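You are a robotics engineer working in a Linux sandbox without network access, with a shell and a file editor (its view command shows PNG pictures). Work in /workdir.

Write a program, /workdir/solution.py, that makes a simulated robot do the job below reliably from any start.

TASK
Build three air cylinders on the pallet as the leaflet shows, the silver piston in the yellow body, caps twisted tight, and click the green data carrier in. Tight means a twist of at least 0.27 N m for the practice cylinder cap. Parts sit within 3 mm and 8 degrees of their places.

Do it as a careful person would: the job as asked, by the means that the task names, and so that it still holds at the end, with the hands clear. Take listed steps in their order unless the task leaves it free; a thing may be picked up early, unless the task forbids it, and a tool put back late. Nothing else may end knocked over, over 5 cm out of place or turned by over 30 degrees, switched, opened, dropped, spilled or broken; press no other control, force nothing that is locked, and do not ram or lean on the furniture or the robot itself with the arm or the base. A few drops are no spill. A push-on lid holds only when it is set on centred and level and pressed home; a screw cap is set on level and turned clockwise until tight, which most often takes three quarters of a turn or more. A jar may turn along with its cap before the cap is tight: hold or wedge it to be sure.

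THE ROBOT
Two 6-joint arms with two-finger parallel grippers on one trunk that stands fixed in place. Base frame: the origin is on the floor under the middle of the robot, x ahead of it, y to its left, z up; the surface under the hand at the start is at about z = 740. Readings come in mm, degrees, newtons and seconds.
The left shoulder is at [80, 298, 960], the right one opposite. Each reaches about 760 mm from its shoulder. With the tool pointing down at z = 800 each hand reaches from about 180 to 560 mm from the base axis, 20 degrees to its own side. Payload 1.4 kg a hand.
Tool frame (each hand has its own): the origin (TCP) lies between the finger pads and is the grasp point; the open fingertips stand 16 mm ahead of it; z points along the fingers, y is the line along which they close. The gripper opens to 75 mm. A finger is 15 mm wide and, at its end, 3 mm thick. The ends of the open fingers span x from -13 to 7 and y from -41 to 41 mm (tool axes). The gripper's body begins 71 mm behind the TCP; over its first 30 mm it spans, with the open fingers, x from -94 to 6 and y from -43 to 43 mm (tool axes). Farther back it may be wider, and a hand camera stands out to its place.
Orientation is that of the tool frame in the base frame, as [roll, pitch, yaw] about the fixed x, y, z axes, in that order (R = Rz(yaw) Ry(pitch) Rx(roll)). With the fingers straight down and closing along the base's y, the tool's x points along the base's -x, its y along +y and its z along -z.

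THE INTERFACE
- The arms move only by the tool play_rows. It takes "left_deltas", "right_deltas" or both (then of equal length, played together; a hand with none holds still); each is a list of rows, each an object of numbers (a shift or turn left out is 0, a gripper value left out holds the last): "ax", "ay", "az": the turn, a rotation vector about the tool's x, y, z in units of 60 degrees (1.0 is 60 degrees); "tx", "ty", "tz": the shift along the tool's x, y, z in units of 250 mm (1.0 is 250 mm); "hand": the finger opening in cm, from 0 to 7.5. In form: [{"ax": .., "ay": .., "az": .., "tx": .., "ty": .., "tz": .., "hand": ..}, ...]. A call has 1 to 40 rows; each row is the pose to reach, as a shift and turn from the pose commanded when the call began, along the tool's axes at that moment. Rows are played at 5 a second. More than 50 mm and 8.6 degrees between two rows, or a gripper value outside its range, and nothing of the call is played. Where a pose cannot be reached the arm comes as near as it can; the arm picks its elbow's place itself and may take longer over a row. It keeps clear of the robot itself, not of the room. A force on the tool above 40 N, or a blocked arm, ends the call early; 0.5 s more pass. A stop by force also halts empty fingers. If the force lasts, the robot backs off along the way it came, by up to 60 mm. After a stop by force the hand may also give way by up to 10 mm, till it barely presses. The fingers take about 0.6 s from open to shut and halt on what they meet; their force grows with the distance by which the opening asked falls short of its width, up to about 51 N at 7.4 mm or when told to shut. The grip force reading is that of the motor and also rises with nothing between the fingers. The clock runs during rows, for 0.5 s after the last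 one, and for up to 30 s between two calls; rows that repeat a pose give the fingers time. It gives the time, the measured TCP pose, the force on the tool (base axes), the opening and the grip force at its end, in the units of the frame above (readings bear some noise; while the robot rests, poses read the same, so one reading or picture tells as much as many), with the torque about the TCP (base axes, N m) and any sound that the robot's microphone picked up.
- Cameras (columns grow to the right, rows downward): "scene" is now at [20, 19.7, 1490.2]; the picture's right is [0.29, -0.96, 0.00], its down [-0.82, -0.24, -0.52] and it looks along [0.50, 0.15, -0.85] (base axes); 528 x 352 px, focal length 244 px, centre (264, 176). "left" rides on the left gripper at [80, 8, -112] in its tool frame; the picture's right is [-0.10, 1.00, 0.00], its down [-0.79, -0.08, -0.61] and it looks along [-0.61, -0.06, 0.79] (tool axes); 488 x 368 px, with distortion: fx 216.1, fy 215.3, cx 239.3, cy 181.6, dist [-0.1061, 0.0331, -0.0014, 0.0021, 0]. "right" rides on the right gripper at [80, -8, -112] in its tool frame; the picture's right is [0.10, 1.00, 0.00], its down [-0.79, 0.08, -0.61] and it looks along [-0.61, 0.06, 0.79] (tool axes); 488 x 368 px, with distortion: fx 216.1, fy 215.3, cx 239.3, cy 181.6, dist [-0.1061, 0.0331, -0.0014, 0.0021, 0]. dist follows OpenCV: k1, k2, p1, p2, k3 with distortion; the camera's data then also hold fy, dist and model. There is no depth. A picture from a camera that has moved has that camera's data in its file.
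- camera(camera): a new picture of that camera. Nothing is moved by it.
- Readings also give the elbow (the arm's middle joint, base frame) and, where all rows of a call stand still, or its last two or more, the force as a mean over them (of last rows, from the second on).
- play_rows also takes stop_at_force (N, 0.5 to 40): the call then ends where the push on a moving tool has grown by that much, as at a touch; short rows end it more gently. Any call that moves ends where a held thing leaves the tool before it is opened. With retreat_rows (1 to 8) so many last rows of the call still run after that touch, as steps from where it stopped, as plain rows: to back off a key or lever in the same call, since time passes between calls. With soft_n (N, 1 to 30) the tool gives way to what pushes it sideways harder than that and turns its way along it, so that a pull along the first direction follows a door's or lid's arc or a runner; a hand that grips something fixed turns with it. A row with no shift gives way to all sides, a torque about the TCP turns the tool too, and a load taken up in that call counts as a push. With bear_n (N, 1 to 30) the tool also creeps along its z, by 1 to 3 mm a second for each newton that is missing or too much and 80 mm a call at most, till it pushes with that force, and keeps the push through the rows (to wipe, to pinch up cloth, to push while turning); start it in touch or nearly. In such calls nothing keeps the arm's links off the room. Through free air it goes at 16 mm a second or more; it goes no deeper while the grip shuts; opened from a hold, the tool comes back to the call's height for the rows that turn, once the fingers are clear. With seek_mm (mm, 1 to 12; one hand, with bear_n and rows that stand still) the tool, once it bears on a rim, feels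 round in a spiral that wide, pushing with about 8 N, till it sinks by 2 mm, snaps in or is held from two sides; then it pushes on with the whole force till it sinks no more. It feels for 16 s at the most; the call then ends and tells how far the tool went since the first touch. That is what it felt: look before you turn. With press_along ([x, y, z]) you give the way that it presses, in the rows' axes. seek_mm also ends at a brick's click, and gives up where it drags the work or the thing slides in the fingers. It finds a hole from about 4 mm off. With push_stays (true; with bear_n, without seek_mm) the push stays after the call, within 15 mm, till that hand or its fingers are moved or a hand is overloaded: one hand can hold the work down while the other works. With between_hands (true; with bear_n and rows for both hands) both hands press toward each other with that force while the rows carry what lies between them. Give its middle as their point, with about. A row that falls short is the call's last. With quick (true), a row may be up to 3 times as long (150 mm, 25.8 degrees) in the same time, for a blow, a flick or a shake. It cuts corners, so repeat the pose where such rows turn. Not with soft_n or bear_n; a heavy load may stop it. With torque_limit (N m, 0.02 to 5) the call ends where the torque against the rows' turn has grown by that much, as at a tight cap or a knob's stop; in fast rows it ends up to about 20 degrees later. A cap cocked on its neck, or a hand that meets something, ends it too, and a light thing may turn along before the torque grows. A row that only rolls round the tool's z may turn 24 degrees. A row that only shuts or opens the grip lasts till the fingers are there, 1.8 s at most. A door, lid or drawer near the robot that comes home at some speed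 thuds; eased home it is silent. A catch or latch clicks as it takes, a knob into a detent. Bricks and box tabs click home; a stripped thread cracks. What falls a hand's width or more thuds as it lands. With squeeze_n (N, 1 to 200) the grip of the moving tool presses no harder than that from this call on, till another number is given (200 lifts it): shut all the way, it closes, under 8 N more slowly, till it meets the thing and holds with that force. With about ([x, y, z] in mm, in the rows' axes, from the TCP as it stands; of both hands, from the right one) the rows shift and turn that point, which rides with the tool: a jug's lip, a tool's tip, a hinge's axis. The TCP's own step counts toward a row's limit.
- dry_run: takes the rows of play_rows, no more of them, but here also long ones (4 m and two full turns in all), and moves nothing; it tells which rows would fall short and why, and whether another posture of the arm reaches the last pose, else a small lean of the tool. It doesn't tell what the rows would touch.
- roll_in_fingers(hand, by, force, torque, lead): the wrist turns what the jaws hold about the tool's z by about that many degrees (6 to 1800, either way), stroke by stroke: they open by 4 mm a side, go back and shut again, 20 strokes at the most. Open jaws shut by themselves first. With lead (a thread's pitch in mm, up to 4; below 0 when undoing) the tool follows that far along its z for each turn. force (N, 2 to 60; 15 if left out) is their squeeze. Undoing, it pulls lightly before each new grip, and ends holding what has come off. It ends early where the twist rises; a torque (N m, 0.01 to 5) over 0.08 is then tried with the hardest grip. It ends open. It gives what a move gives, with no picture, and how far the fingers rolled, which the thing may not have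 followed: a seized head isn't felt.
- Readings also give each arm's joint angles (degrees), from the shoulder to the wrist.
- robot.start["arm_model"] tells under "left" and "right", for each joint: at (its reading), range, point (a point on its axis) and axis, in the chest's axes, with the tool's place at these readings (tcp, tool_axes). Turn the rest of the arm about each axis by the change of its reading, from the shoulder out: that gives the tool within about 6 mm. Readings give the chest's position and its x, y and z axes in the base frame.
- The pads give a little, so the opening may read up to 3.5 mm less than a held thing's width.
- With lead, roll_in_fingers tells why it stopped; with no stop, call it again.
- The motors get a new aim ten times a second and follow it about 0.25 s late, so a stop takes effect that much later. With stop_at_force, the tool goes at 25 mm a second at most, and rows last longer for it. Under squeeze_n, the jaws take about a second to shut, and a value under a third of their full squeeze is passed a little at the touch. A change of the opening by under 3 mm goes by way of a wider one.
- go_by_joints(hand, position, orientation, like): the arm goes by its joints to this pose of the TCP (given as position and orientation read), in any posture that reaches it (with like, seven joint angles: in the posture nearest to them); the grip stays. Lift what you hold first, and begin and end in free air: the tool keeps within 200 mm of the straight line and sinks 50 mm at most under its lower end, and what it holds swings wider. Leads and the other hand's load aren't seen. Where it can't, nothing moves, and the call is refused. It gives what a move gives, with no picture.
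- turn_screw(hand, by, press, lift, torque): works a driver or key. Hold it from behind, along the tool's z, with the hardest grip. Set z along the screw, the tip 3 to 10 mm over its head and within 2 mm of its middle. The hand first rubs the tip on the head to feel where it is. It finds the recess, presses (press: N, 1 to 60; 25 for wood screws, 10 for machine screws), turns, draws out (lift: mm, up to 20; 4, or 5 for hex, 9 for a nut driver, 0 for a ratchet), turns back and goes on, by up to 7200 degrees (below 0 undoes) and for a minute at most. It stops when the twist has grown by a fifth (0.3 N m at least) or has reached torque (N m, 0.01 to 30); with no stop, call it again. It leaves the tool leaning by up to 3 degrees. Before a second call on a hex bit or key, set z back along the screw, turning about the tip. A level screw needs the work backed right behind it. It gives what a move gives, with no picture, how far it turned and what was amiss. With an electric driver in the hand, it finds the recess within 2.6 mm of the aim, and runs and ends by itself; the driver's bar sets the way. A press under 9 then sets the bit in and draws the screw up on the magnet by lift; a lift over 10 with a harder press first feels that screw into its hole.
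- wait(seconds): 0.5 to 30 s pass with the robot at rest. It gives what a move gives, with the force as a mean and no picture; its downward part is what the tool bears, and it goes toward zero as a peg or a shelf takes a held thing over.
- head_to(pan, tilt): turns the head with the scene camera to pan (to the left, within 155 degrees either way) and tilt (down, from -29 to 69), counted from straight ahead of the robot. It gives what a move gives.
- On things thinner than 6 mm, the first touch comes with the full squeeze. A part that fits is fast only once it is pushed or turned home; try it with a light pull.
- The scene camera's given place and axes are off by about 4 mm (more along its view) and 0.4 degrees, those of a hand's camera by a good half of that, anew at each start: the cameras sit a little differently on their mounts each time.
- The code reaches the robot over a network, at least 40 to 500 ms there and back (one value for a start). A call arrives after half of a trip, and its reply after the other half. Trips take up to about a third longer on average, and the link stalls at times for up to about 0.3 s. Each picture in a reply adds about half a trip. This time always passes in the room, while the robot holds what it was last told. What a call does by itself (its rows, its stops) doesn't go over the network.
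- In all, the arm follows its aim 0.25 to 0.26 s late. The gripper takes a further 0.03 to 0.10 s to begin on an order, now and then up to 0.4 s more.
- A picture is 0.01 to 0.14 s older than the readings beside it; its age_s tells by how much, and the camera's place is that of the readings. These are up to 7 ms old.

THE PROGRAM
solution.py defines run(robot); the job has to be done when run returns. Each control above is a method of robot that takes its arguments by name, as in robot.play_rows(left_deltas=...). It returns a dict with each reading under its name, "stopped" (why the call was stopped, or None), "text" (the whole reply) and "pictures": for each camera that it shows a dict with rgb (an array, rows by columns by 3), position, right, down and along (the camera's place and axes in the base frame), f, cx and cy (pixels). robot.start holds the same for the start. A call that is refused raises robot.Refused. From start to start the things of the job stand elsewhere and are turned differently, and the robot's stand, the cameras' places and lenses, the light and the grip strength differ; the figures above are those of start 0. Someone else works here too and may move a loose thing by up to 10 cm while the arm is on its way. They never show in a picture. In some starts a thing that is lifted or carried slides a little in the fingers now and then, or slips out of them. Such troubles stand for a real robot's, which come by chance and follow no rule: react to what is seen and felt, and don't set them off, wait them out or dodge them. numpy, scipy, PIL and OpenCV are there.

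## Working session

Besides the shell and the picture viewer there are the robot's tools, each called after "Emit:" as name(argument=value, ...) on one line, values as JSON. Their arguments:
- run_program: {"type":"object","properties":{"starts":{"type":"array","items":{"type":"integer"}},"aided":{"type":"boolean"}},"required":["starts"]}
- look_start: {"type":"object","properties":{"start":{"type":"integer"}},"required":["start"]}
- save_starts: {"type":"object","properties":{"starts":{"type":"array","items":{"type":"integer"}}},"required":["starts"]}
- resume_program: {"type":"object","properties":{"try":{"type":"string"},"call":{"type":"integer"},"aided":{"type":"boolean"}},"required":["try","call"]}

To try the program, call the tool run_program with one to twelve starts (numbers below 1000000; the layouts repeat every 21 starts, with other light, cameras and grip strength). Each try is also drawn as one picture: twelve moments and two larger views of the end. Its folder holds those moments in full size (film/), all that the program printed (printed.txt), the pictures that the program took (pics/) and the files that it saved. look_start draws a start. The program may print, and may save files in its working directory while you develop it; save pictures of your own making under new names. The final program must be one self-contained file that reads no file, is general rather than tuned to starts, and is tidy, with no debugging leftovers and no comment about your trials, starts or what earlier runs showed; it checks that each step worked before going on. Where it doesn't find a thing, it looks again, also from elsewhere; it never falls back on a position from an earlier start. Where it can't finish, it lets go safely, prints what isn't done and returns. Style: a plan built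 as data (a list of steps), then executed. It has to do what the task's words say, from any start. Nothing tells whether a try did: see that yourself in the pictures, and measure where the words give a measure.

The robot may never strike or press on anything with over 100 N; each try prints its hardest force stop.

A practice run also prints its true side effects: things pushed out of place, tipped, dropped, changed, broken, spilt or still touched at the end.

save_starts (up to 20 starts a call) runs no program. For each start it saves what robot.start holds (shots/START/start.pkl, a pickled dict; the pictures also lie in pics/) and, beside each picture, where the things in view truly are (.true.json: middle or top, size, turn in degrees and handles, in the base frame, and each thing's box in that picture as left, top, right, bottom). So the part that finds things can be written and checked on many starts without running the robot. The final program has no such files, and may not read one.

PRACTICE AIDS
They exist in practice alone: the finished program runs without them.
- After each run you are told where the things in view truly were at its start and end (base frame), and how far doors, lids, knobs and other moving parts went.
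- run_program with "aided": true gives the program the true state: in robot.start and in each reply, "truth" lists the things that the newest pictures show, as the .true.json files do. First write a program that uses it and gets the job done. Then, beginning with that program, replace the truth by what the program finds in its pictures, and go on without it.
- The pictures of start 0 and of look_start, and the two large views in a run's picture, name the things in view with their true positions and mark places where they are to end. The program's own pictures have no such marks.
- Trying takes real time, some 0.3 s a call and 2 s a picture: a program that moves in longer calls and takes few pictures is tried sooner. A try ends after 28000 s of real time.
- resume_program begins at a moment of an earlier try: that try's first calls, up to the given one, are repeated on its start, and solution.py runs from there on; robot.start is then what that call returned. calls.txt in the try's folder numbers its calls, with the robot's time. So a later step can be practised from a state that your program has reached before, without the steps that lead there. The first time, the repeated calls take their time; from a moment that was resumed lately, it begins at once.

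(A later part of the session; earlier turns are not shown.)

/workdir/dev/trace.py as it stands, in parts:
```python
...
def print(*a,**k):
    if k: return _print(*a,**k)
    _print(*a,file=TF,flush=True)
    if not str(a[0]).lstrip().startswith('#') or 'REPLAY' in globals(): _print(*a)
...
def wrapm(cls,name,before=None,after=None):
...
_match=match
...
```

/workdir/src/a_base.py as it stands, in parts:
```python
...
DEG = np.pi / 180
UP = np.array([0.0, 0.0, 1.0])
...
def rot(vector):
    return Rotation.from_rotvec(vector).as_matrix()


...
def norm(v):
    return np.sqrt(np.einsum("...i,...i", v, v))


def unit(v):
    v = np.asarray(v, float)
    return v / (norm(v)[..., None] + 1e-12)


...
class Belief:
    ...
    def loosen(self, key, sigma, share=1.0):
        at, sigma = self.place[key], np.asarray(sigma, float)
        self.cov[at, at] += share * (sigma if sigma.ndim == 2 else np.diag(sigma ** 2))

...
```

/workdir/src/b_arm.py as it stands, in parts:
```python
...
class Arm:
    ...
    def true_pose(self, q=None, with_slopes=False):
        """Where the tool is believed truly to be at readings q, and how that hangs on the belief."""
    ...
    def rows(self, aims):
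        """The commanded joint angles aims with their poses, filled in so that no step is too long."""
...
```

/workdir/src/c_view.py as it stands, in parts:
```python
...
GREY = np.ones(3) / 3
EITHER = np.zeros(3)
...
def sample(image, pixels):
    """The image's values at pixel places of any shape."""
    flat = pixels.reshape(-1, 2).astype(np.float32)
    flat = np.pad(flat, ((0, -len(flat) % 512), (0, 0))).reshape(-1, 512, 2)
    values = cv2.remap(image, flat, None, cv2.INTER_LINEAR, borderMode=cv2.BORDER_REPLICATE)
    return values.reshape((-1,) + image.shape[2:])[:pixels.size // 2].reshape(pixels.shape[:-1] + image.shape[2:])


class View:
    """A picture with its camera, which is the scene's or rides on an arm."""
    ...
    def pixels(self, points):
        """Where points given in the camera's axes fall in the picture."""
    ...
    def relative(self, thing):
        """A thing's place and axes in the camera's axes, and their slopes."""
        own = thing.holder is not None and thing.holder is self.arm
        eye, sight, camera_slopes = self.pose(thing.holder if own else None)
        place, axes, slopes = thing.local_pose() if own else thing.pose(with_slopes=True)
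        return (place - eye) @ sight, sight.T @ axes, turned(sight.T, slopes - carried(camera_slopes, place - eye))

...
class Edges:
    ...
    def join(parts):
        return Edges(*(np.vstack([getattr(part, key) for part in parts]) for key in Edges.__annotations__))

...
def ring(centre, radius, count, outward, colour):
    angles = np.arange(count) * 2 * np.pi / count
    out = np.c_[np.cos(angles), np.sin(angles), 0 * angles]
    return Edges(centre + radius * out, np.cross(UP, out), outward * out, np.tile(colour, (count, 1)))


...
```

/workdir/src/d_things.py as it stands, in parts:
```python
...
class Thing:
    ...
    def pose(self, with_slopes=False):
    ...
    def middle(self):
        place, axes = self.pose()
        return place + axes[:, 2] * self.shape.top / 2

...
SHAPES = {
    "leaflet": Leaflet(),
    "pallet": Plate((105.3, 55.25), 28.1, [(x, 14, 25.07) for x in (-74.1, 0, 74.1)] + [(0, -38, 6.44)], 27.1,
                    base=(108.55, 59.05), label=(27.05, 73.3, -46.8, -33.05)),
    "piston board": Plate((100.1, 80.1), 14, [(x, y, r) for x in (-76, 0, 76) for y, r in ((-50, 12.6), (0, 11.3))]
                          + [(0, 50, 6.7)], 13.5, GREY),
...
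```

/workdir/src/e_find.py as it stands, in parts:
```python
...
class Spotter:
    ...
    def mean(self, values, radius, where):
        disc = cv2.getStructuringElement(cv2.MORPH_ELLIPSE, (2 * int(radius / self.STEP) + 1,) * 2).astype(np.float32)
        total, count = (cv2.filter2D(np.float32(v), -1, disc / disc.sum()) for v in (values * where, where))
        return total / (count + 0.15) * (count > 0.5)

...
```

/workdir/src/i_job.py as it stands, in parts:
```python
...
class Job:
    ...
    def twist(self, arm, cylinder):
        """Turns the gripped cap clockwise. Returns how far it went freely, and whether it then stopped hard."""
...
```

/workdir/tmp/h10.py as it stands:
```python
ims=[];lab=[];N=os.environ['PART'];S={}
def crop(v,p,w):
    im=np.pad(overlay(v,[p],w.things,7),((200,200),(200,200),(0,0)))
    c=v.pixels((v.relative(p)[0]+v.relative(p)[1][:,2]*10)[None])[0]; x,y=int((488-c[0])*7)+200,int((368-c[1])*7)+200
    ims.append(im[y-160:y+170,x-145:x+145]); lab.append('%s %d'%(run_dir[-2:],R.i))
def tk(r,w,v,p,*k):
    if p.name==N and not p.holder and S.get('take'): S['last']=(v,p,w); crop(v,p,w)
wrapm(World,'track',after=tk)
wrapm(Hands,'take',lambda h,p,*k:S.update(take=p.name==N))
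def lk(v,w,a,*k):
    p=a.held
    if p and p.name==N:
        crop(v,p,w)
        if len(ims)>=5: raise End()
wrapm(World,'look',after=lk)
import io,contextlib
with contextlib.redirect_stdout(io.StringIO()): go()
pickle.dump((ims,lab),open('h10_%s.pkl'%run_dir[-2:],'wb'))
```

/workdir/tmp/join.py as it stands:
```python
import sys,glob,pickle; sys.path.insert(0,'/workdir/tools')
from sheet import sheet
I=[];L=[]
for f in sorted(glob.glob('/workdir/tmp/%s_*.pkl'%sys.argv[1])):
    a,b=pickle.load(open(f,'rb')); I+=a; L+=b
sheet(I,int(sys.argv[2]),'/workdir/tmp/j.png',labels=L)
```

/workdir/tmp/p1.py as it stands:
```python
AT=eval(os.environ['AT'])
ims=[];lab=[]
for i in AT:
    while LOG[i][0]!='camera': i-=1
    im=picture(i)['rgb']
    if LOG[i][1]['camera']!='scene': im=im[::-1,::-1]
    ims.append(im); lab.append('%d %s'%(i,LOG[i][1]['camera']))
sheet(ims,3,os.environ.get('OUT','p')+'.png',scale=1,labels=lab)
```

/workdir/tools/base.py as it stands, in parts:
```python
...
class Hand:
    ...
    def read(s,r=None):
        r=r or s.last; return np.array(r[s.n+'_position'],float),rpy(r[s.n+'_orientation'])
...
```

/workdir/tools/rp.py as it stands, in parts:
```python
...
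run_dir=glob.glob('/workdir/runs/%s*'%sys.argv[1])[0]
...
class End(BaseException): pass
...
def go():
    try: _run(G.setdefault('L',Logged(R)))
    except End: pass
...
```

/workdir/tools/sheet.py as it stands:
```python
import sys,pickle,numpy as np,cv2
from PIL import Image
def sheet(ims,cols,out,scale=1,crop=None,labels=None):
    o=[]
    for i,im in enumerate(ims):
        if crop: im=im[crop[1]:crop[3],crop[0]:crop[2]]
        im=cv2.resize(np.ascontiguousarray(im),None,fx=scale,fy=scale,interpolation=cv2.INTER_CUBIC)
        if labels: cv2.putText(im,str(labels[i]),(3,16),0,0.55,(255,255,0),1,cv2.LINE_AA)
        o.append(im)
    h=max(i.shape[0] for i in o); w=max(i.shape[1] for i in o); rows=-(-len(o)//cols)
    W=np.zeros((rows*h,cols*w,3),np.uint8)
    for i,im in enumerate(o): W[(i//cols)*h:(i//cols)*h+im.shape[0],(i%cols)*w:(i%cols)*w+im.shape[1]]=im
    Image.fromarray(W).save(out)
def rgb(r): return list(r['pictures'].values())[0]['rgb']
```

View /workdir/tmp/j.png

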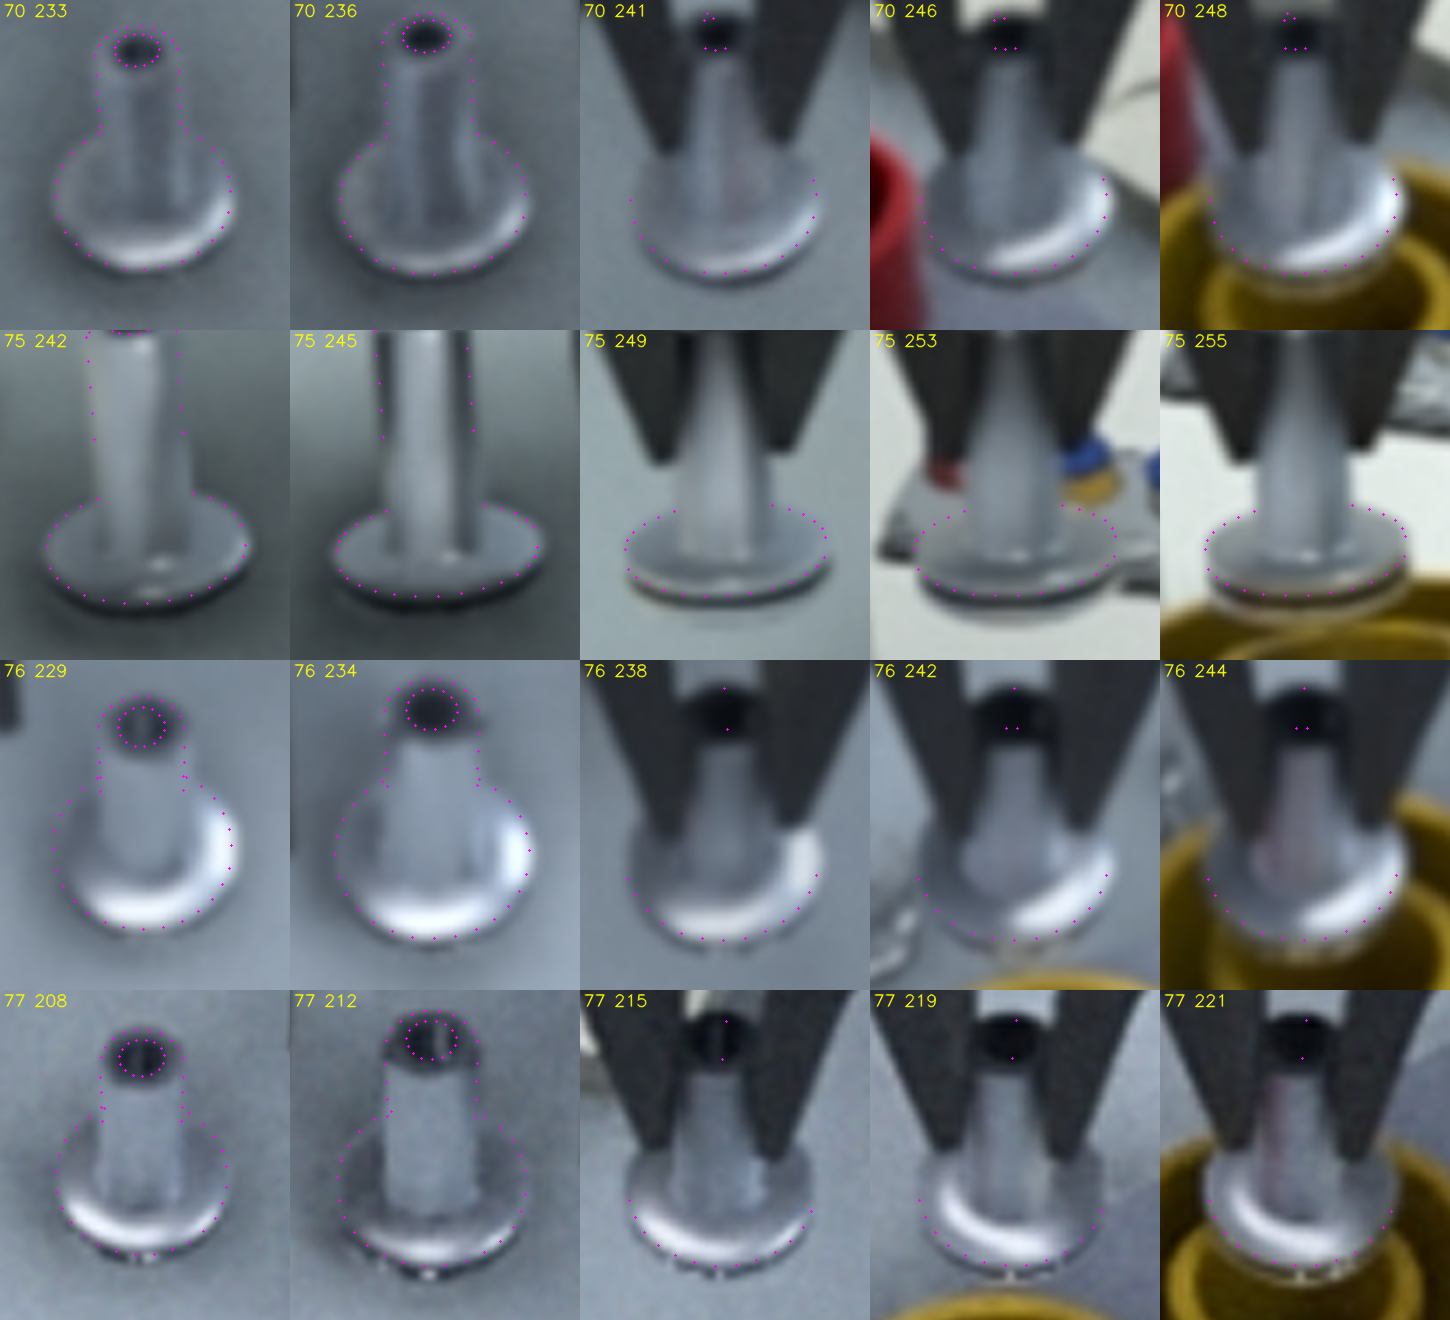

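```bash
cd /workdir && export OPENBLAS_NUM_THREADS=1; cat > tmp/h11.py <<'E'
S={};rows=[]
GRID=[(r,f,t) for r in (9.0,9.4,9.7,10,10.3) for f,t in ((3,4.2),(3.6,4.2),(4.2,4.3),(3.6,3.7),(4.6,4.7))]
def test(v,p,w,tag):
    base=SHAPES['silver piston']; cov=w.belief.cov.copy(); row={}
    if p.holder: 
        ax=p.holder.true_pose()[1]; P=np.eye(3)-np.outer(ax[2],ax[2]); C=np.zeros((6,6)); C[:3,:3]=P*4; w.belief.loosen(p,C)
    else: w.belief.loosen(p,[2,2,0,0,0,0])
    out=unit((p.middle()-v.arm.points[0])*[1,1,0])
    for g in GRID:
        SHAPES['silver piston']=replace(base,drums=[(g[0],g[1],g[2],EITHER),base.drums[1]])
        f=_match(v,p,w.things)
        if f: d=v.pose()[1]@f.twist[:3]; row[g]=(d@out,f.quality)
    SHAPES['silver piston']=base; w.belief.cov=cov; rows.append((tag,row))
def tk(r,w,v,p,*k):
    if p.name=='silver piston' and not p.holder and S.get('take'): test(v,p,w,'take')
wrapm(World,'track',after=tk)
wrapm(Hands,'take',lambda h,p,*k:S.update(take=p.name=='silver piston'))
def lk(v,w,a,*k):
    p=a.held
    if p and p.name=='silver piston':
        test(v,p,w,'held')
        if len(rows)>=5: raise End()
wrapm(World,'look',after=lk)
import io,contextlib
with contextlib.redirect_stdout(io.StringIO()): go()
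pickle.dump(rows,open('h11_%s.pkl'%run_dir[-2:],'wb'))
E
(for s in 70 75 69 74; do python tools/rp.py 032_start$s tmp/h11.py; done & for s in 76 77 78 79; do python tools/rp.py 032_start$s tmp/h11.py; done; wait); python - <<'E'
import pickle,glob,numpy as np
R=[r for f in glob.glob('tmp/h11_*.pkl') for r in pickle.load(open(f,'rb'))]
for g in R[0][1]:
    o=str(g)
    for tag in ('take','held'):
        v=np.array([r[g] for t,r in R if t==tag and g in r]); o+='  %s shift %.2f sd %.2f q %.3f'%(tag,np.median(v[:,0]),v[:,0].std(),v[:,1].mean())
    print(o)
E
```

```text
(9.0, 3, 4.2)  take shift -0.63 sd 0.19 q 0.619  held shift -0.86 sd 0.87 q 0.603
(9.0, 3.6, 4.2)  take shift -0.81 sd 0.41 q 0.594  held shift -1.36 sd 1.04 q 0.584
(9.0, 4.2, 4.3)  take shift -0.94 sd 0.65 q 0.590  held shift -1.33 sd 1.29 q 0.578
(9.0, 3.6, 3.7)  take shift -0.82 sd 0.41 q 0.587  held shift -1.33 sd 1.01 q 0.573
(9.0, 4.6, 4.7)  take shift -0.89 sd 0.74 q 0.598  held shift -1.59 sd 1.39 q 0.586
(9.4, 3, 4.2)  take shift -0.40 sd 0.20 q 0.664  held shift -0.48 sd 0.51 q 0.650
(9.4, 3.6, 4.2)  take shift -0.65 sd 0.26 q 0.638  held shift -1.28 sd 0.91 q 0.606
(9.4, 4.2, 4.3)  take shift -0.74 sd 0.38 q 0.614  held shift -1.46 sd 1.25 q 0.601
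(9.4, 3.6, 3.7)  take shift -0.64 sd 0.29 q 0.622  held shift -1.26 sd 1.40 q 0.593
(9.4, 4.6, 4.7)  take shift -0.87 sd 0.51 q 0.622  held shift -1.83 sd 1.48 q 0.592
(9.7, 3, 4.2)  take shift -0.12 sd 0.20 q 0.685  held shift -0.28 sd 0.52 q 0.675
(9.7, 3.6, 4.2)  take shift -0.47 sd 0.31 q 0.675  held shift -0.73 sd 0.97 q 0.651
(9.7, 4.2, 4.3)  take shift -0.72 sd 0.34 q 0.653  held shift -1.22 sd 1.18 q 0.627
(9.7, 3.6, 3.7)  take shift -0.46 sd 0.29 q 0.658  held shift -0.73 sd 0.88 q 0.639
(9.7, 4.6, 4.7)  take shift -0.87 sd 0.42 q 0.646  held shift -1.62 sd 1.29 q 0.623
(10, 3, 4.2)  take shift 0.16 sd 0.11 q 0.681  held shift 0.07 sd 2.63 q 0.690
(10, 3.6, 4.2)  take shift -0.26 sd 0.32 q 0.691  held shift -0.40 sd 1.04 q 0.683
(10, 4.2, 4.3)  take shift -0.49 sd 0.43 q 0.677  held shift -0.85 sd 1.01 q 0.667
(10, 3.6, 3.7)  take shift -0.24 sd 0.30 q 0.683  held shift -0.37 sd 1.04 q 0.678
(10, 4.6, 4.7)  take shift -0.64 sd 0.54 q 0.667  held shift -1.32 sd 1.28 q 0.653
(10.3, 3, 4.2)  take shift 0.33 sd 0.35 q 0.657  held shift 0.45 sd 1.20 q 0.662
(10.3, 3.6, 4.2)  take shift -0.00 sd 0.22 q 0.670  held shift -0.17 sd 1.07 q 0.671
(10.3, 4.2, 4.3)  take shift -0.22 sd 0.43 q 0.671  held shift -0.45 sd 0.98 q 0.665
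(10.3, 3.6, 3.7)  take shift 0.06 sd 0.23 q 0.679  held shift -0.03 sd 2.61 q 0.672
(10.3, 4.6, 4.7)  take shift -0.42 sd 0.59 q 0.658  held shift -0.76 sd 1.32 q 0.647
```

```bash
cd /workdir && export OPENBLAS_NUM_THREADS=1; cat > tmp/h12.py <<'E'
ims=[];lab=[];S={};D=[]
def lk(v,w,a,*k): S['v']=v
wrapm(World,'look',after=lk)
def snap(j,st,tag):
    v=S['v']; b=j.bodies[st]; f=_match(v,b,j.world.things); pl,ax,_=v.relative(b)
    if f: pl,ax=pl+f.twist[:3],rot(f.twist[3:])@ax
    c=v.pixels((pl+ax[:,2]*27)[None])[0]
    im=np.pad(cv2.resize(v.rgb,None,fx=4,fy=4,interpolation=cv2.INTER_CUBIC)[::-1,::-1],((200,200),(200,200),(0,0)))
    x,y=int((488-c[0])*4)+200,int((368-c[1])*4)+200
    ims.append(im[y-80:y+80,x-80:x+80]); lab.append('%s %d'%(run_dir[-2:],R.i))
    D.append(dict(tag=tag,st=st,run=run_dir[-2:],i=R.i,image=v.image.astype(np.float16),hidden=v.hidden.astype(bool),focal=v.focal,centre=v.centre,dist=v.dist,pl=pl,ax=ax))
def di(r,j,n,st):
    snap(j,st,n)
    if n=='spring' and st=='white': raise End()
wrapm(Job,'drop_in',after=di)
wrapm(Job,'set_body',after=lambda r,j,st:snap(j,st,'empty'))
import io,contextlib
with contextlib.redirect_stdout(io.StringIO()): go()
pickle.dump((ims+[ims[0]*0]*(9-len(ims)),lab+['']*(9-len(ims))),open('h12_%s.pkl'%run_dir[-2:],'wb')); pickle.dump(D,open('bore_%s.pkl'%os.path.basename(run_dir),'wb'))
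E
(for s in 73 75 69; do python tools/rp.py 032_start$s tmp/h12.py; done & for s in 76 77 74; do python tools/rp.py 032_start$s tmp/h12.py; done; wait); python tmp/join.py h12 9
```

```text
(no output)
```

View /workdir/tmp/j.png

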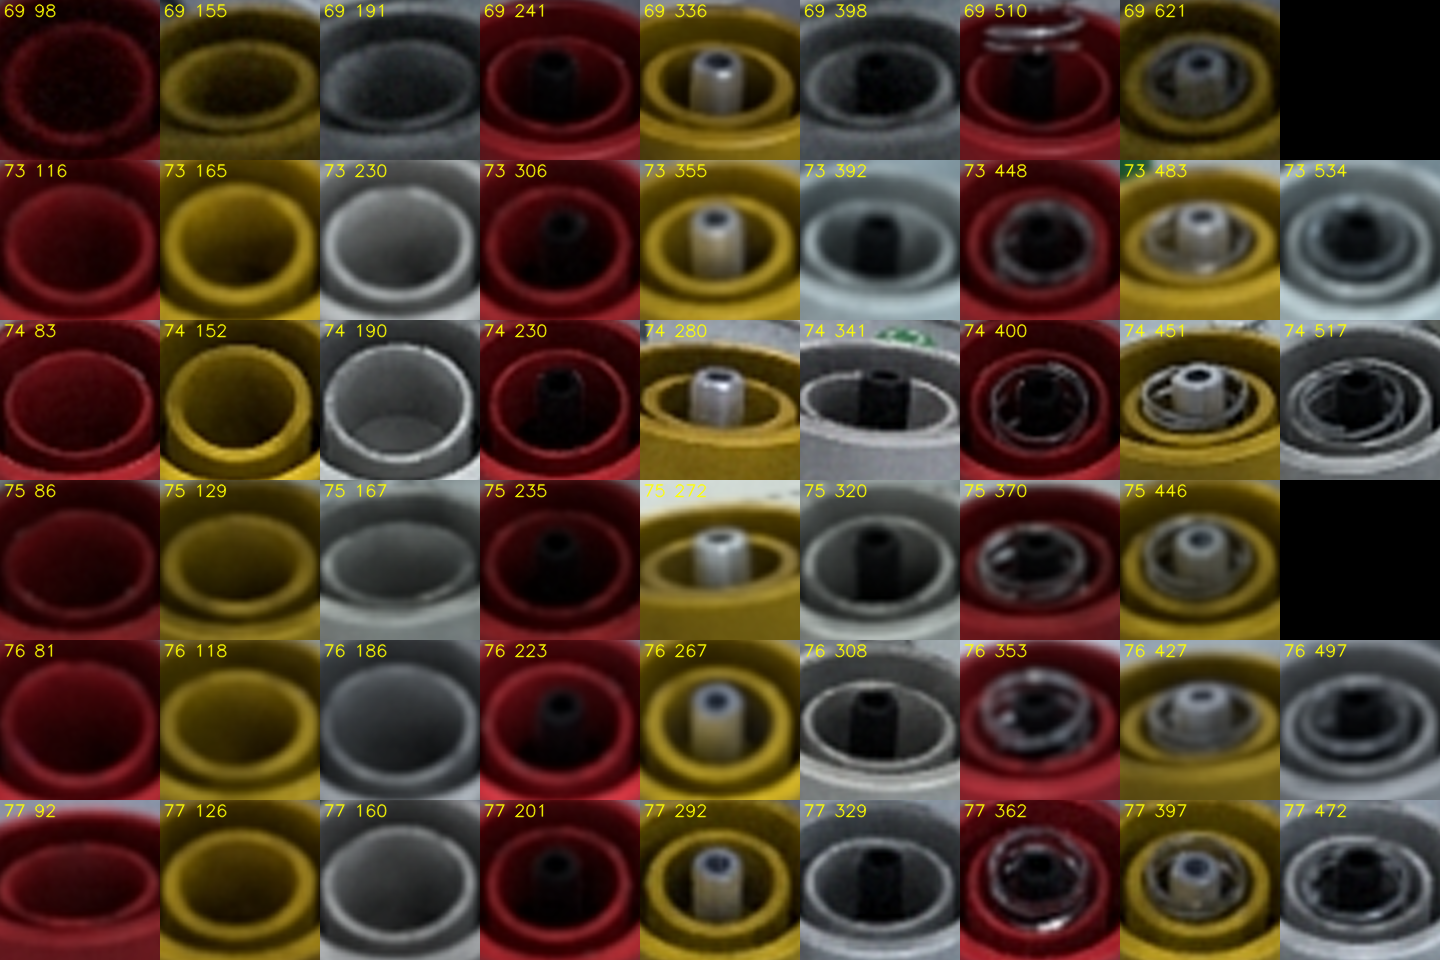

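```bash
cd /workdir && export OPENBLAS_NUM_THREADS=1; cut -c1-200 runs/032_start69/trace.txt | awk '/drop_in spring red/{p=1} p' | head -24; OUT=p69 AT=[440,470,495,510,514,560] python tools/rp.py 032_start69 tmp/p1.py
```

```text
#398 drop_in spring red cpu 75
  #404 take spring [ 441.5 -247.5  750. ] r yaw+8 tilt15 c1.1 lean 0
  #415   held [ 2.5 -0.  27.2] w 18.8 q0.83 n129 s0 [0.  0.3 0.1] true [439.0, -250.0] z[804.0, 825.0] tilt 1 yaw 69.0 est-true [-1.   3.  -0.4]
  #419 carry_to right yaw 44 tilt 14
  #427   sink spring at rim [0.6 1.2] from 9.5 to [5.7 1.6 4.8]
  #463   sink spring at rim [1.2 0.1] from 9.4 to [6.7 0.4 4.9]
  #487   sink spring at rim [0.3 1. ] from 10.7 to [2.3 1.2 5.6]
  #498   pinch 19.1
  #507   pinch 0.0
#510 drop_in spring yellow cpu 81
  #514 take spring [427.4 -97.2 750. ] r yaw+0 tilt35 c5.5 lean 90
  #528   held [-8.4 -0.  20.4] w 18.8 q0.80 n205 s0 [-0.1  0.2  0. ] true [431.0, -98.0] z[808.0, 831.0] tilt 90 yaw 90.0 est-true [-2.   1.8 -0.2]
  #538 set aside spring [ 316.5 -124.8  750. ]
  #544 take spring [ 322.9 -121.2  750. ] l yaw-58 tilt15 c0.8 lean 0
  #565   held [ 3.6  0.  25.6] w 18.8 none true [323.0, -119.0] z[801.0, 822.0] tilt 1 yaw 135.0 est-true [-2.6  0.8 -0.3]
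  #570 carry_to left yaw -24 tilt 14
  #591   sink spring at rim [0.2 0. ] from 12.3 to [2.8 0.1 7. ]
  #597   sink spring at rim [ 0.9 -0.9] from 8.7 to [ 3.9 -1.   7.2]
  #603   sink spring at rim [-0.2 -0.7] from 9.5 to [ 2.7 -1.1  7.1]
  #618   pinch 0.0
#621 drop_in spring white cpu 89
  #626 take spring [ 432.2 -291.8  750. ] r yaw+1 tilt40 c7.2 lean 0
  #637   held [ 7.2 -0.  23.7] w 19.1 q0.77 n220 s2 [0.7 0.2 0.2] true [432.0, -293.0] z[808.0, 829.0] tilt 0 yaw -1.0 est-true [-0.2  2.3 -1. ]
  #641 carry_to right yaw 36 tilt 40
```

View /workdir/tmp/p69.png

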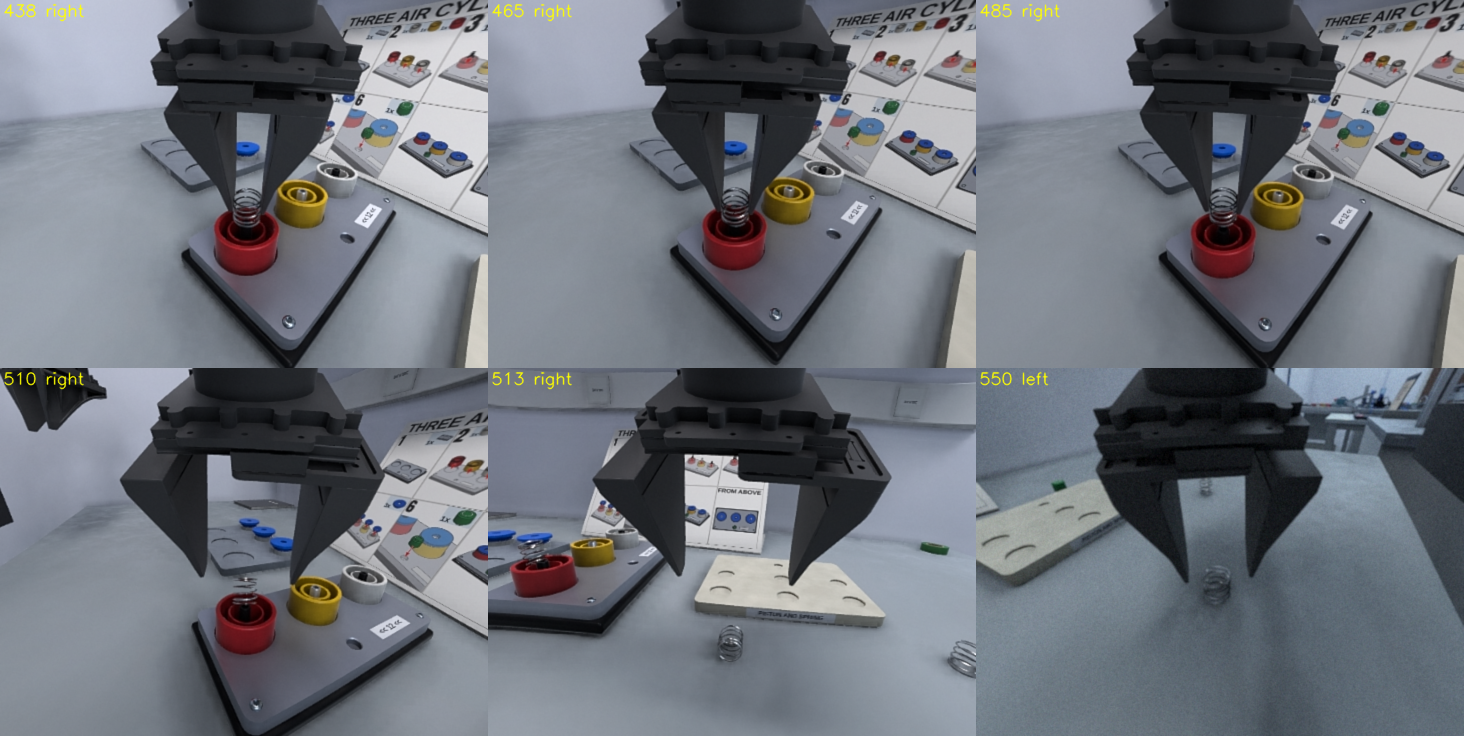

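```bash
cd /workdir && export OPENBLAS_NUM_THREADS=1; grep -h -B3 -E "pinch +([3-9]|[12][0-9])" runs/032*/trace.txt | cut -c1-120; rm -f tmp/h10_*.pkl; export PART='carrier'; (for s in 74; do python tools/rp.py 032_start$s tmp/h10.py; done; for s in 78 79 ; do python tools/rp.py 032_start$s tmp/h12.py; done & for s in 76 77; do python tools/rp.py 032_start$s tmp/h10.py; done; wait); python tmp/join.py h10 5
```

```text
  #427   sink spring at rim [0.6 1.2] from 9.5 to [5.7 1.6 4.8]
  #463   sink spring at rim [1.2 0.1] from 9.4 to [6.7 0.4 4.9]
  #487   sink spring at rim [0.3 1. ] from 10.7 to [2.3 1.2 5.6]
  #498   pinch 19.1
--
  #404   sink spring at rim [0.2 0.2] from 12.4 to [4.  0.3 6.3]
  #411   sink spring at rim [0.6 0.2] from 8.1 to [4.3 0.2 6.3]
  #424   sink spring at rim [-0.6 -0.1] from 9.3 to [2.8 0.1 6. ]
  #428   pinch 19.3
  #434   pinch 19.3
```

View /workdir/tmp/j.png

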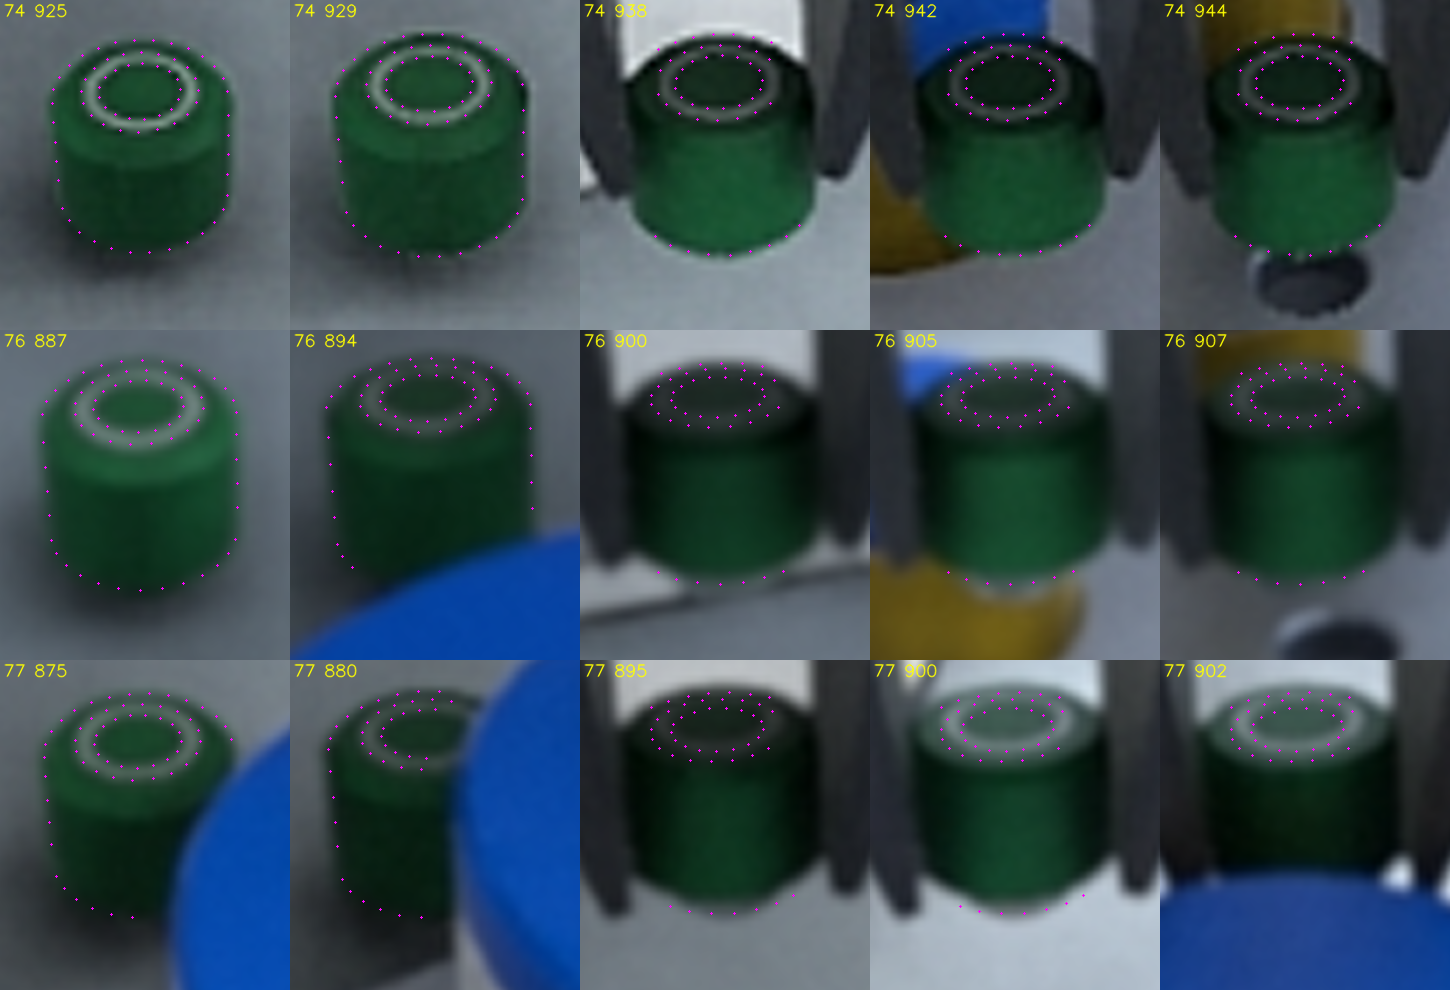

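```bash
cd /workdir && export OPENBLAS_NUM_THREADS=1; cat > tmp/bore.py <<'E'
import glob,pickle
exec(''.join(open(f).read() for f in sorted(glob.glob('/workdir/src/[a-e]*.py'))))
np.set_printoptions(legacy='1.25',precision=2,suppress=True,linewidth=220)
D=[d for f in sorted(glob.glob('/workdir/tmp/bore_*.pkl')) for d in pickle.load(open(f,'rb'))]
def stats(d):
    v=View.__new__(View); v.focal,v.centre,v.dist=d['focal'],d['centre'],d['dist']; im=d['image'].astype(np.float32); pl,ax=d['pl'],d['ax']
    eye=-pl@ax; near=unit(eye*[1,1,0]); side=np.cross(UP,near)
    def col(p): return sample(im,v.pixels(p@ax.T+pl))
    rod=col(np.array([z*UP+4.5*near+s*side for z in (24,26,28) for s in (-2,0,2)])).mean(0)
    wall=col(np.array([z*UP+4.5*near+s*side for z in (26,28) for s in (-8,8)])).mean(0)
    top=col(np.array([31*UP+s*side for s in (-1,0,1)])).mean(0)
    rim=col(ring(26.5*UP,13,24,1,GREY).points).mean(0).max()
    a=np.linspace(-np.pi,np.pi,36,endpoint=False)[:,None]; out=np.cos(a)*near+np.sin(a)*side
    best=-9
    for dx in np.arange(-2,2.1,.5):
      for dy in np.arange(-2,2.1,.5):
        c=28.4*UP+dx*near+dy*side
        g=[col(c+r*out)[:,2] for r in (7,9.2,11.4)]
        m=np.clip(np.minimum(g[1]-g[0],g[1]-g[2])/rim,-.15,.15)[abs(a[:,0])<2.2].mean()
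        best=max(best,m)
    grey=col(28.4*UP+9.2*out)[:,2][(abs(a[:,0])<1.2)].mean()/rim
    return np.arctan2(eye[2]-28,norm(eye[:2]))/DEG,rod/rim,wall/rim,top/rim,best,grey
for st in ('red','yellow','white'):
  for tag in ('empty','piston','spring'):
    for d in D:
        if d['st']==st and tag in d['tag']: print(st,tag,d['run'],'el %.0f rod %s wall %s top %s ridge %.3f grey %.2f'%stats(d))
E
python tmp/bore.py
```

```text
red empty 69 el 54 rod [0.22 0.02 0.02] wall [0.36 0.02 0.02] top [0.32 0.01 0.01] ridge -0.011 grey 0.02
red empty 73 el 52 rod [0.35 0.02 0.02] wall [0.45 0.03 0.04] top [0.55 0.04 0.05] ridge -0.010 grey 0.03
red empty 74 el 46 rod [0.44 0.02 0.04] wall [0.5  0.03 0.04] top [0.68 0.07 0.09] ridge -0.018 grey 0.03
red empty 75 el 44 rod [0.44 0.02 0.03] wall [0.53 0.02 0.04] top [0.68 0.05 0.06] ridge -0.007 grey 0.03
red empty 76 el 54 rod [0.31 0.01 0.02] wall [0.4  0.02 0.03] top [0.58 0.04 0.06] ridge -0.017 grey 0.02
red empty 77 el 29 rod [0.46 0.05 0.06] wall [0.52 0.03 0.04] top [0.82 0.18 0.2 ] ridge -0.016 grey 0.05
red empty 78 el 36 rod [0.28 0.02 0.02] wall [0.41 0.03 0.03] top [0.61 0.07 0.08] ridge -0.005 grey 0.02
red empty 79 el 54 rod [0.32 0.02 0.02] wall [0.36 0.01 0.01] top [0.44 0.03 0.04] ridge -0.015 grey 0.02
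red piston 69 el 41 rod [0.07 0.04 0.05] wall [0.25 0.   0.01] top [0.06 0.03 0.04] ridge -0.028 grey 0.02
red piston 73 el 53 rod [0.08 0.02 0.02] wall [0.24 0.01 0.02] top [0.06 0.04 0.05] ridge -0.029 grey 0.01
red piston 74 el 51 rod [0.06 0.02 0.03] wall [0.28 0.02 0.03] top [0.02 0.01 0.02] ridge -0.019 grey 0.02
red piston 75 el 47 rod [0.06 0.02 0.03] wall [0.24 0.01 0.01] top [0.03 0.02 0.03] ridge -0.027 grey 0.01
red piston 76 el 53 rod [0.1  0.04 0.05] wall [0.27 0.01 0.02] top [0.05 0.04 0.05] ridge -0.038 grey 0.02
red piston 77 el 52 rod [0.07 0.02 0.02] wall [0.21 0.01 0.01] top [0.03 0.02 0.03] ridge -0.037 grey 0.01
red piston 78 el 31 rod [0.05 0.04 0.05] wall [0.24 0.01 0.01] top [0.17 0.16 0.17] ridge -0.026 grey 0.03
red piston 79 el 52 rod [0.21 0.01 0.03] wall [1.05 0.16 0.17] top [0.25 0.17 0.2 ] ridge 0.024 grey 0.13
red spring 69 el 38 rod [0.08 0.04 0.05] wall [0.42 0.02 0.02] top [0.09 0.06 0.07] ridge -0.023 grey 0.04
red spring 73 el 51 rod [0.08 0.05 0.05] wall [0.52 0.38 0.38] top [0.03 0.04 0.04] ridge 0.134 grey 0.34
red spring 74 el 51 rod [0.04 0.02 0.03] wall [0.45 0.3  0.3 ] top [0.02 0.01 0.02] ridge 0.130 grey 0.15
red spring 75 el 36 rod [0.31 0.24 0.25] wall [0.74 0.61 0.6 ] top [0.09 0.09 0.09] ridge 0.080 grey 0.51
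red spring 76 el 38 rod [0.41 0.38 0.37] wall [0.64 0.43 0.43] top [0.09 0.08 0.09] ridge 0.104 grey 0.58
red spring 77 el 53 rod [0.25 0.13 0.16] wall [0.69 0.47 0.47] top [0.02 0.02 0.02] ridge 0.088 grey 0.40
red spring 78 el 39 rod [0.41 0.3  0.31] wall [0.94 0.73 0.72] top [0.03 0.03 0.03] ridge 0.149 grey 0.58
yellow empty 69 el 33 rod [0.24 0.13 0.01] wall [0.43 0.31 0.01] top [0.61 0.42 0.05] ridge -0.014 grey 0.01
yellow empty 73 el 53 rod [0.26 0.17 0.  ] wall [0.38 0.25 0.  ] top [0.55 0.39 0.01] ridge -0.009 grey 0.00
yellow empty 74 el 53 rod [0.25 0.17 0.  ] wall [0.35 0.23 0.  ] top [0.4  0.28 0.01] ridge -0.011 grey 0.00
yellow empty 75 el 40 rod [0.41 0.28 0.01] wall [0.47 0.33 0.  ] top [0.71 0.52 0.05] ridge -0.014 grey 0.00
yellow empty 76 el 42 rod [0.37 0.26 0.01] wall [0.43 0.3  0.  ] top [0.64 0.46 0.03] ridge -0.014 grey 0.00
yellow empty 77 el 45 rod [0.28 0.18 0.  ] wall [0.38 0.25 0.  ] top [0.52 0.36 0.01] ridge -0.014 grey 0.00
yellow empty 78 el 44 rod [0.21 0.12 0.  ] wall [0.33 0.21 0.  ] top [0.37 0.24 0.  ] ridge -0.017 grey 0.00
yellow empty 79 el 35 rod [0.32 0.21 0.01] wall [0.45 0.3  0.  ] top [0.59 0.41 0.05] ridge -0.014 grey 0.01
yellow piston 69 el 33 rod [0.74 0.66 0.52] wall [0.24 0.15 0.  ] top [0.38 0.38 0.4 ] ridge -0.089 grey 0.21
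yellow piston 73 el 40 rod [0.74 0.62 0.43] wall [0.35 0.25 0.01] top [0.53 0.52 0.53] ridge -0.089 grey 0.17
yellow piston 74 el 22 rod [0.8  0.72 0.61] wall [0.44 0.31 0.02] top [0.58 0.58 0.62] ridge -0.071 grey 0.29
yellow piston 75 el 21 rod [0.87 0.81 0.71] wall [0.45 0.33 0.04] top [0.84 0.8  0.76] ridge -0.088 grey 0.34
yellow piston 76 el 51 rod [0.7  0.57 0.3 ] wall [0.27 0.2  0.04] top [0.43 0.45 0.47] ridge -0.080 grey 0.11
yellow piston 77 el 49 rod [0.7  0.6  0.41] wall [0.19 0.12 0.02] top [0.35 0.36 0.41] ridge -0.077 grey 0.16
yellow piston 78 el 47 rod [0.66 0.54 0.22] wall [0.18 0.11 0.01] top [0.24 0.25 0.27] ridge -0.071 grey 0.09
yellow piston 79 el 50 rod [0.7  0.6  0.42] wall [0.26 0.18 0.01] top [0.39 0.41 0.44] ridge -0.086 grey 0.15
yellow spring 69 el 42 rod [0.64 0.55 0.39] wall [0.54 0.46 0.32] top [0.37 0.39 0.43] ridge 0.027 grey 0.36
yellow spring 73 el 32 rod [0.71 0.64 0.53] wall [0.63 0.55 0.38] top [0.7  0.69 0.7 ] ridge 0.061 grey 0.44
yellow spring 74 el 30 rod [0.6  0.55 0.47] wall [0.53 0.46 0.33] top [0.5  0.51 0.53] ridge 0.095 grey 0.48
yellow spring 75 el 40 rod [0.61 0.54 0.42] wall [0.62 0.53 0.36] top [0.57 0.58 0.6 ] ridge 0.057 grey 0.40
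yellow spring 76 el 28 rod [0.65 0.61 0.53] wall [0.61 0.53 0.37] top [0.84 0.83 0.81] ridge 0.073 grey 0.46
yellow spring 77 el 48 rod [0.64 0.56 0.42] wall [0.52 0.46 0.33] top [0.37 0.39 0.44] ridge 0.031 grey 0.34
yellow spring 78 el 39 rod [0.71 0.61 0.45] wall [0.5  0.45 0.36] top [0.25 0.26 0.28] ridge 0.125 grey 0.50
white empty 69 el 33 rod [0.36 0.36 0.35] wall [0.51 0.52 0.5 ] top [0.64 0.65 0.64] ridge -0.015 grey 0.40
white empty 73 el 49 rod [0.34 0.33 0.31] wall [0.44 0.43 0.4 ] top [0.62 0.58 0.55] ridge -0.036 grey 0.33
white empty 74 el 54 rod [0.43 0.41 0.39] wall [0.4  0.39 0.36] top [0.46 0.44 0.4 ] ridge -0.043 grey 0.40
white empty 75 el 32 rod [0.51 0.5  0.47] wall [0.61 0.59 0.56] top [0.95 0.92 0.86] ridge -0.027 grey 0.51
white empty 76 el 49 rod [0.34 0.33 0.31] wall [0.41 0.4  0.38] top [0.58 0.56 0.52] ridge -0.036 grey 0.31
white empty 77 el 48 rod [0.33 0.32 0.3 ] wall [0.4  0.38 0.36] top [0.49 0.48 0.45] ridge -0.043 grey 0.30
white empty 78 el 29 rod [0.22 0.22 0.2 ] wall [0.48 0.46 0.43] top [0.64 0.62 0.58] ridge -0.031 grey 0.29
white empty 79 el 43 rod [0.34 0.33 0.31] wall [0.44 0.43 0.41] top [0.54 0.52 0.5 ] ridge -0.044 grey 0.32
white piston 69 el 34 rod [0.05 0.05 0.06] wall [0.39 0.39 0.37] top [0.05 0.06 0.07] ridge -0.038 grey 0.22
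white piston 73 el 35 rod [0.07 0.09 0.1 ] wall [0.38 0.37 0.36] top [0.2  0.21 0.21] ridge -0.021 grey 0.25
white piston 74 el 22 rod [0.09 0.1  0.1 ] wall [0.47 0.46 0.45] top [0.19 0.18 0.2 ] ridge -0.024 grey 0.27
white piston 75 el 39 rod [0.06 0.06 0.07] wall [0.34 0.34 0.31] top [0.07 0.07 0.07] ridge -0.016 grey 0.20
white piston 76 el 33 rod [0.06 0.06 0.07] wall [0.35 0.34 0.34] top [0.06 0.06 0.07] ridge -0.024 grey 0.22
white piston 77 el 39 rod [0.04 0.05 0.07] wall [0.26 0.27 0.26] top [0.04 0.04 0.06] ridge -0.024 grey 0.16
white piston 78 el 30 rod [0.91 0.92 0.92] wall [0.95 0.95 0.95] top [0.98 0.99 0.99] ridge -0.013 grey 0.93
white piston 79 el 32 rod [0.07 0.07 0.08] wall [0.33 0.33 0.31] top [0.12 0.12 0.13] ridge -0.035 grey 0.21
white spring 73 el 44 rod [0.22 0.23 0.24] wall [0.62 0.61 0.61] top [0.04 0.06 0.07] ridge 0.037 grey 0.53
white spring 74 el 36 rod [0.08 0.09 0.09] wall [0.55 0.53 0.54] top [0.02 0.02 0.03] ridge 0.028 grey 0.28
white spring 76 el 38 rod [0.39 0.39 0.39] wall [0.59 0.58 0.57] top [0.04 0.05 0.06] ridge 0.060 grey 0.64
white spring 77 el 40 rod [0.06 0.06 0.07] wall [0.62 0.61 0.61] top [0.03 0.03 0.04] ridge -0.016 grey 0.24
```

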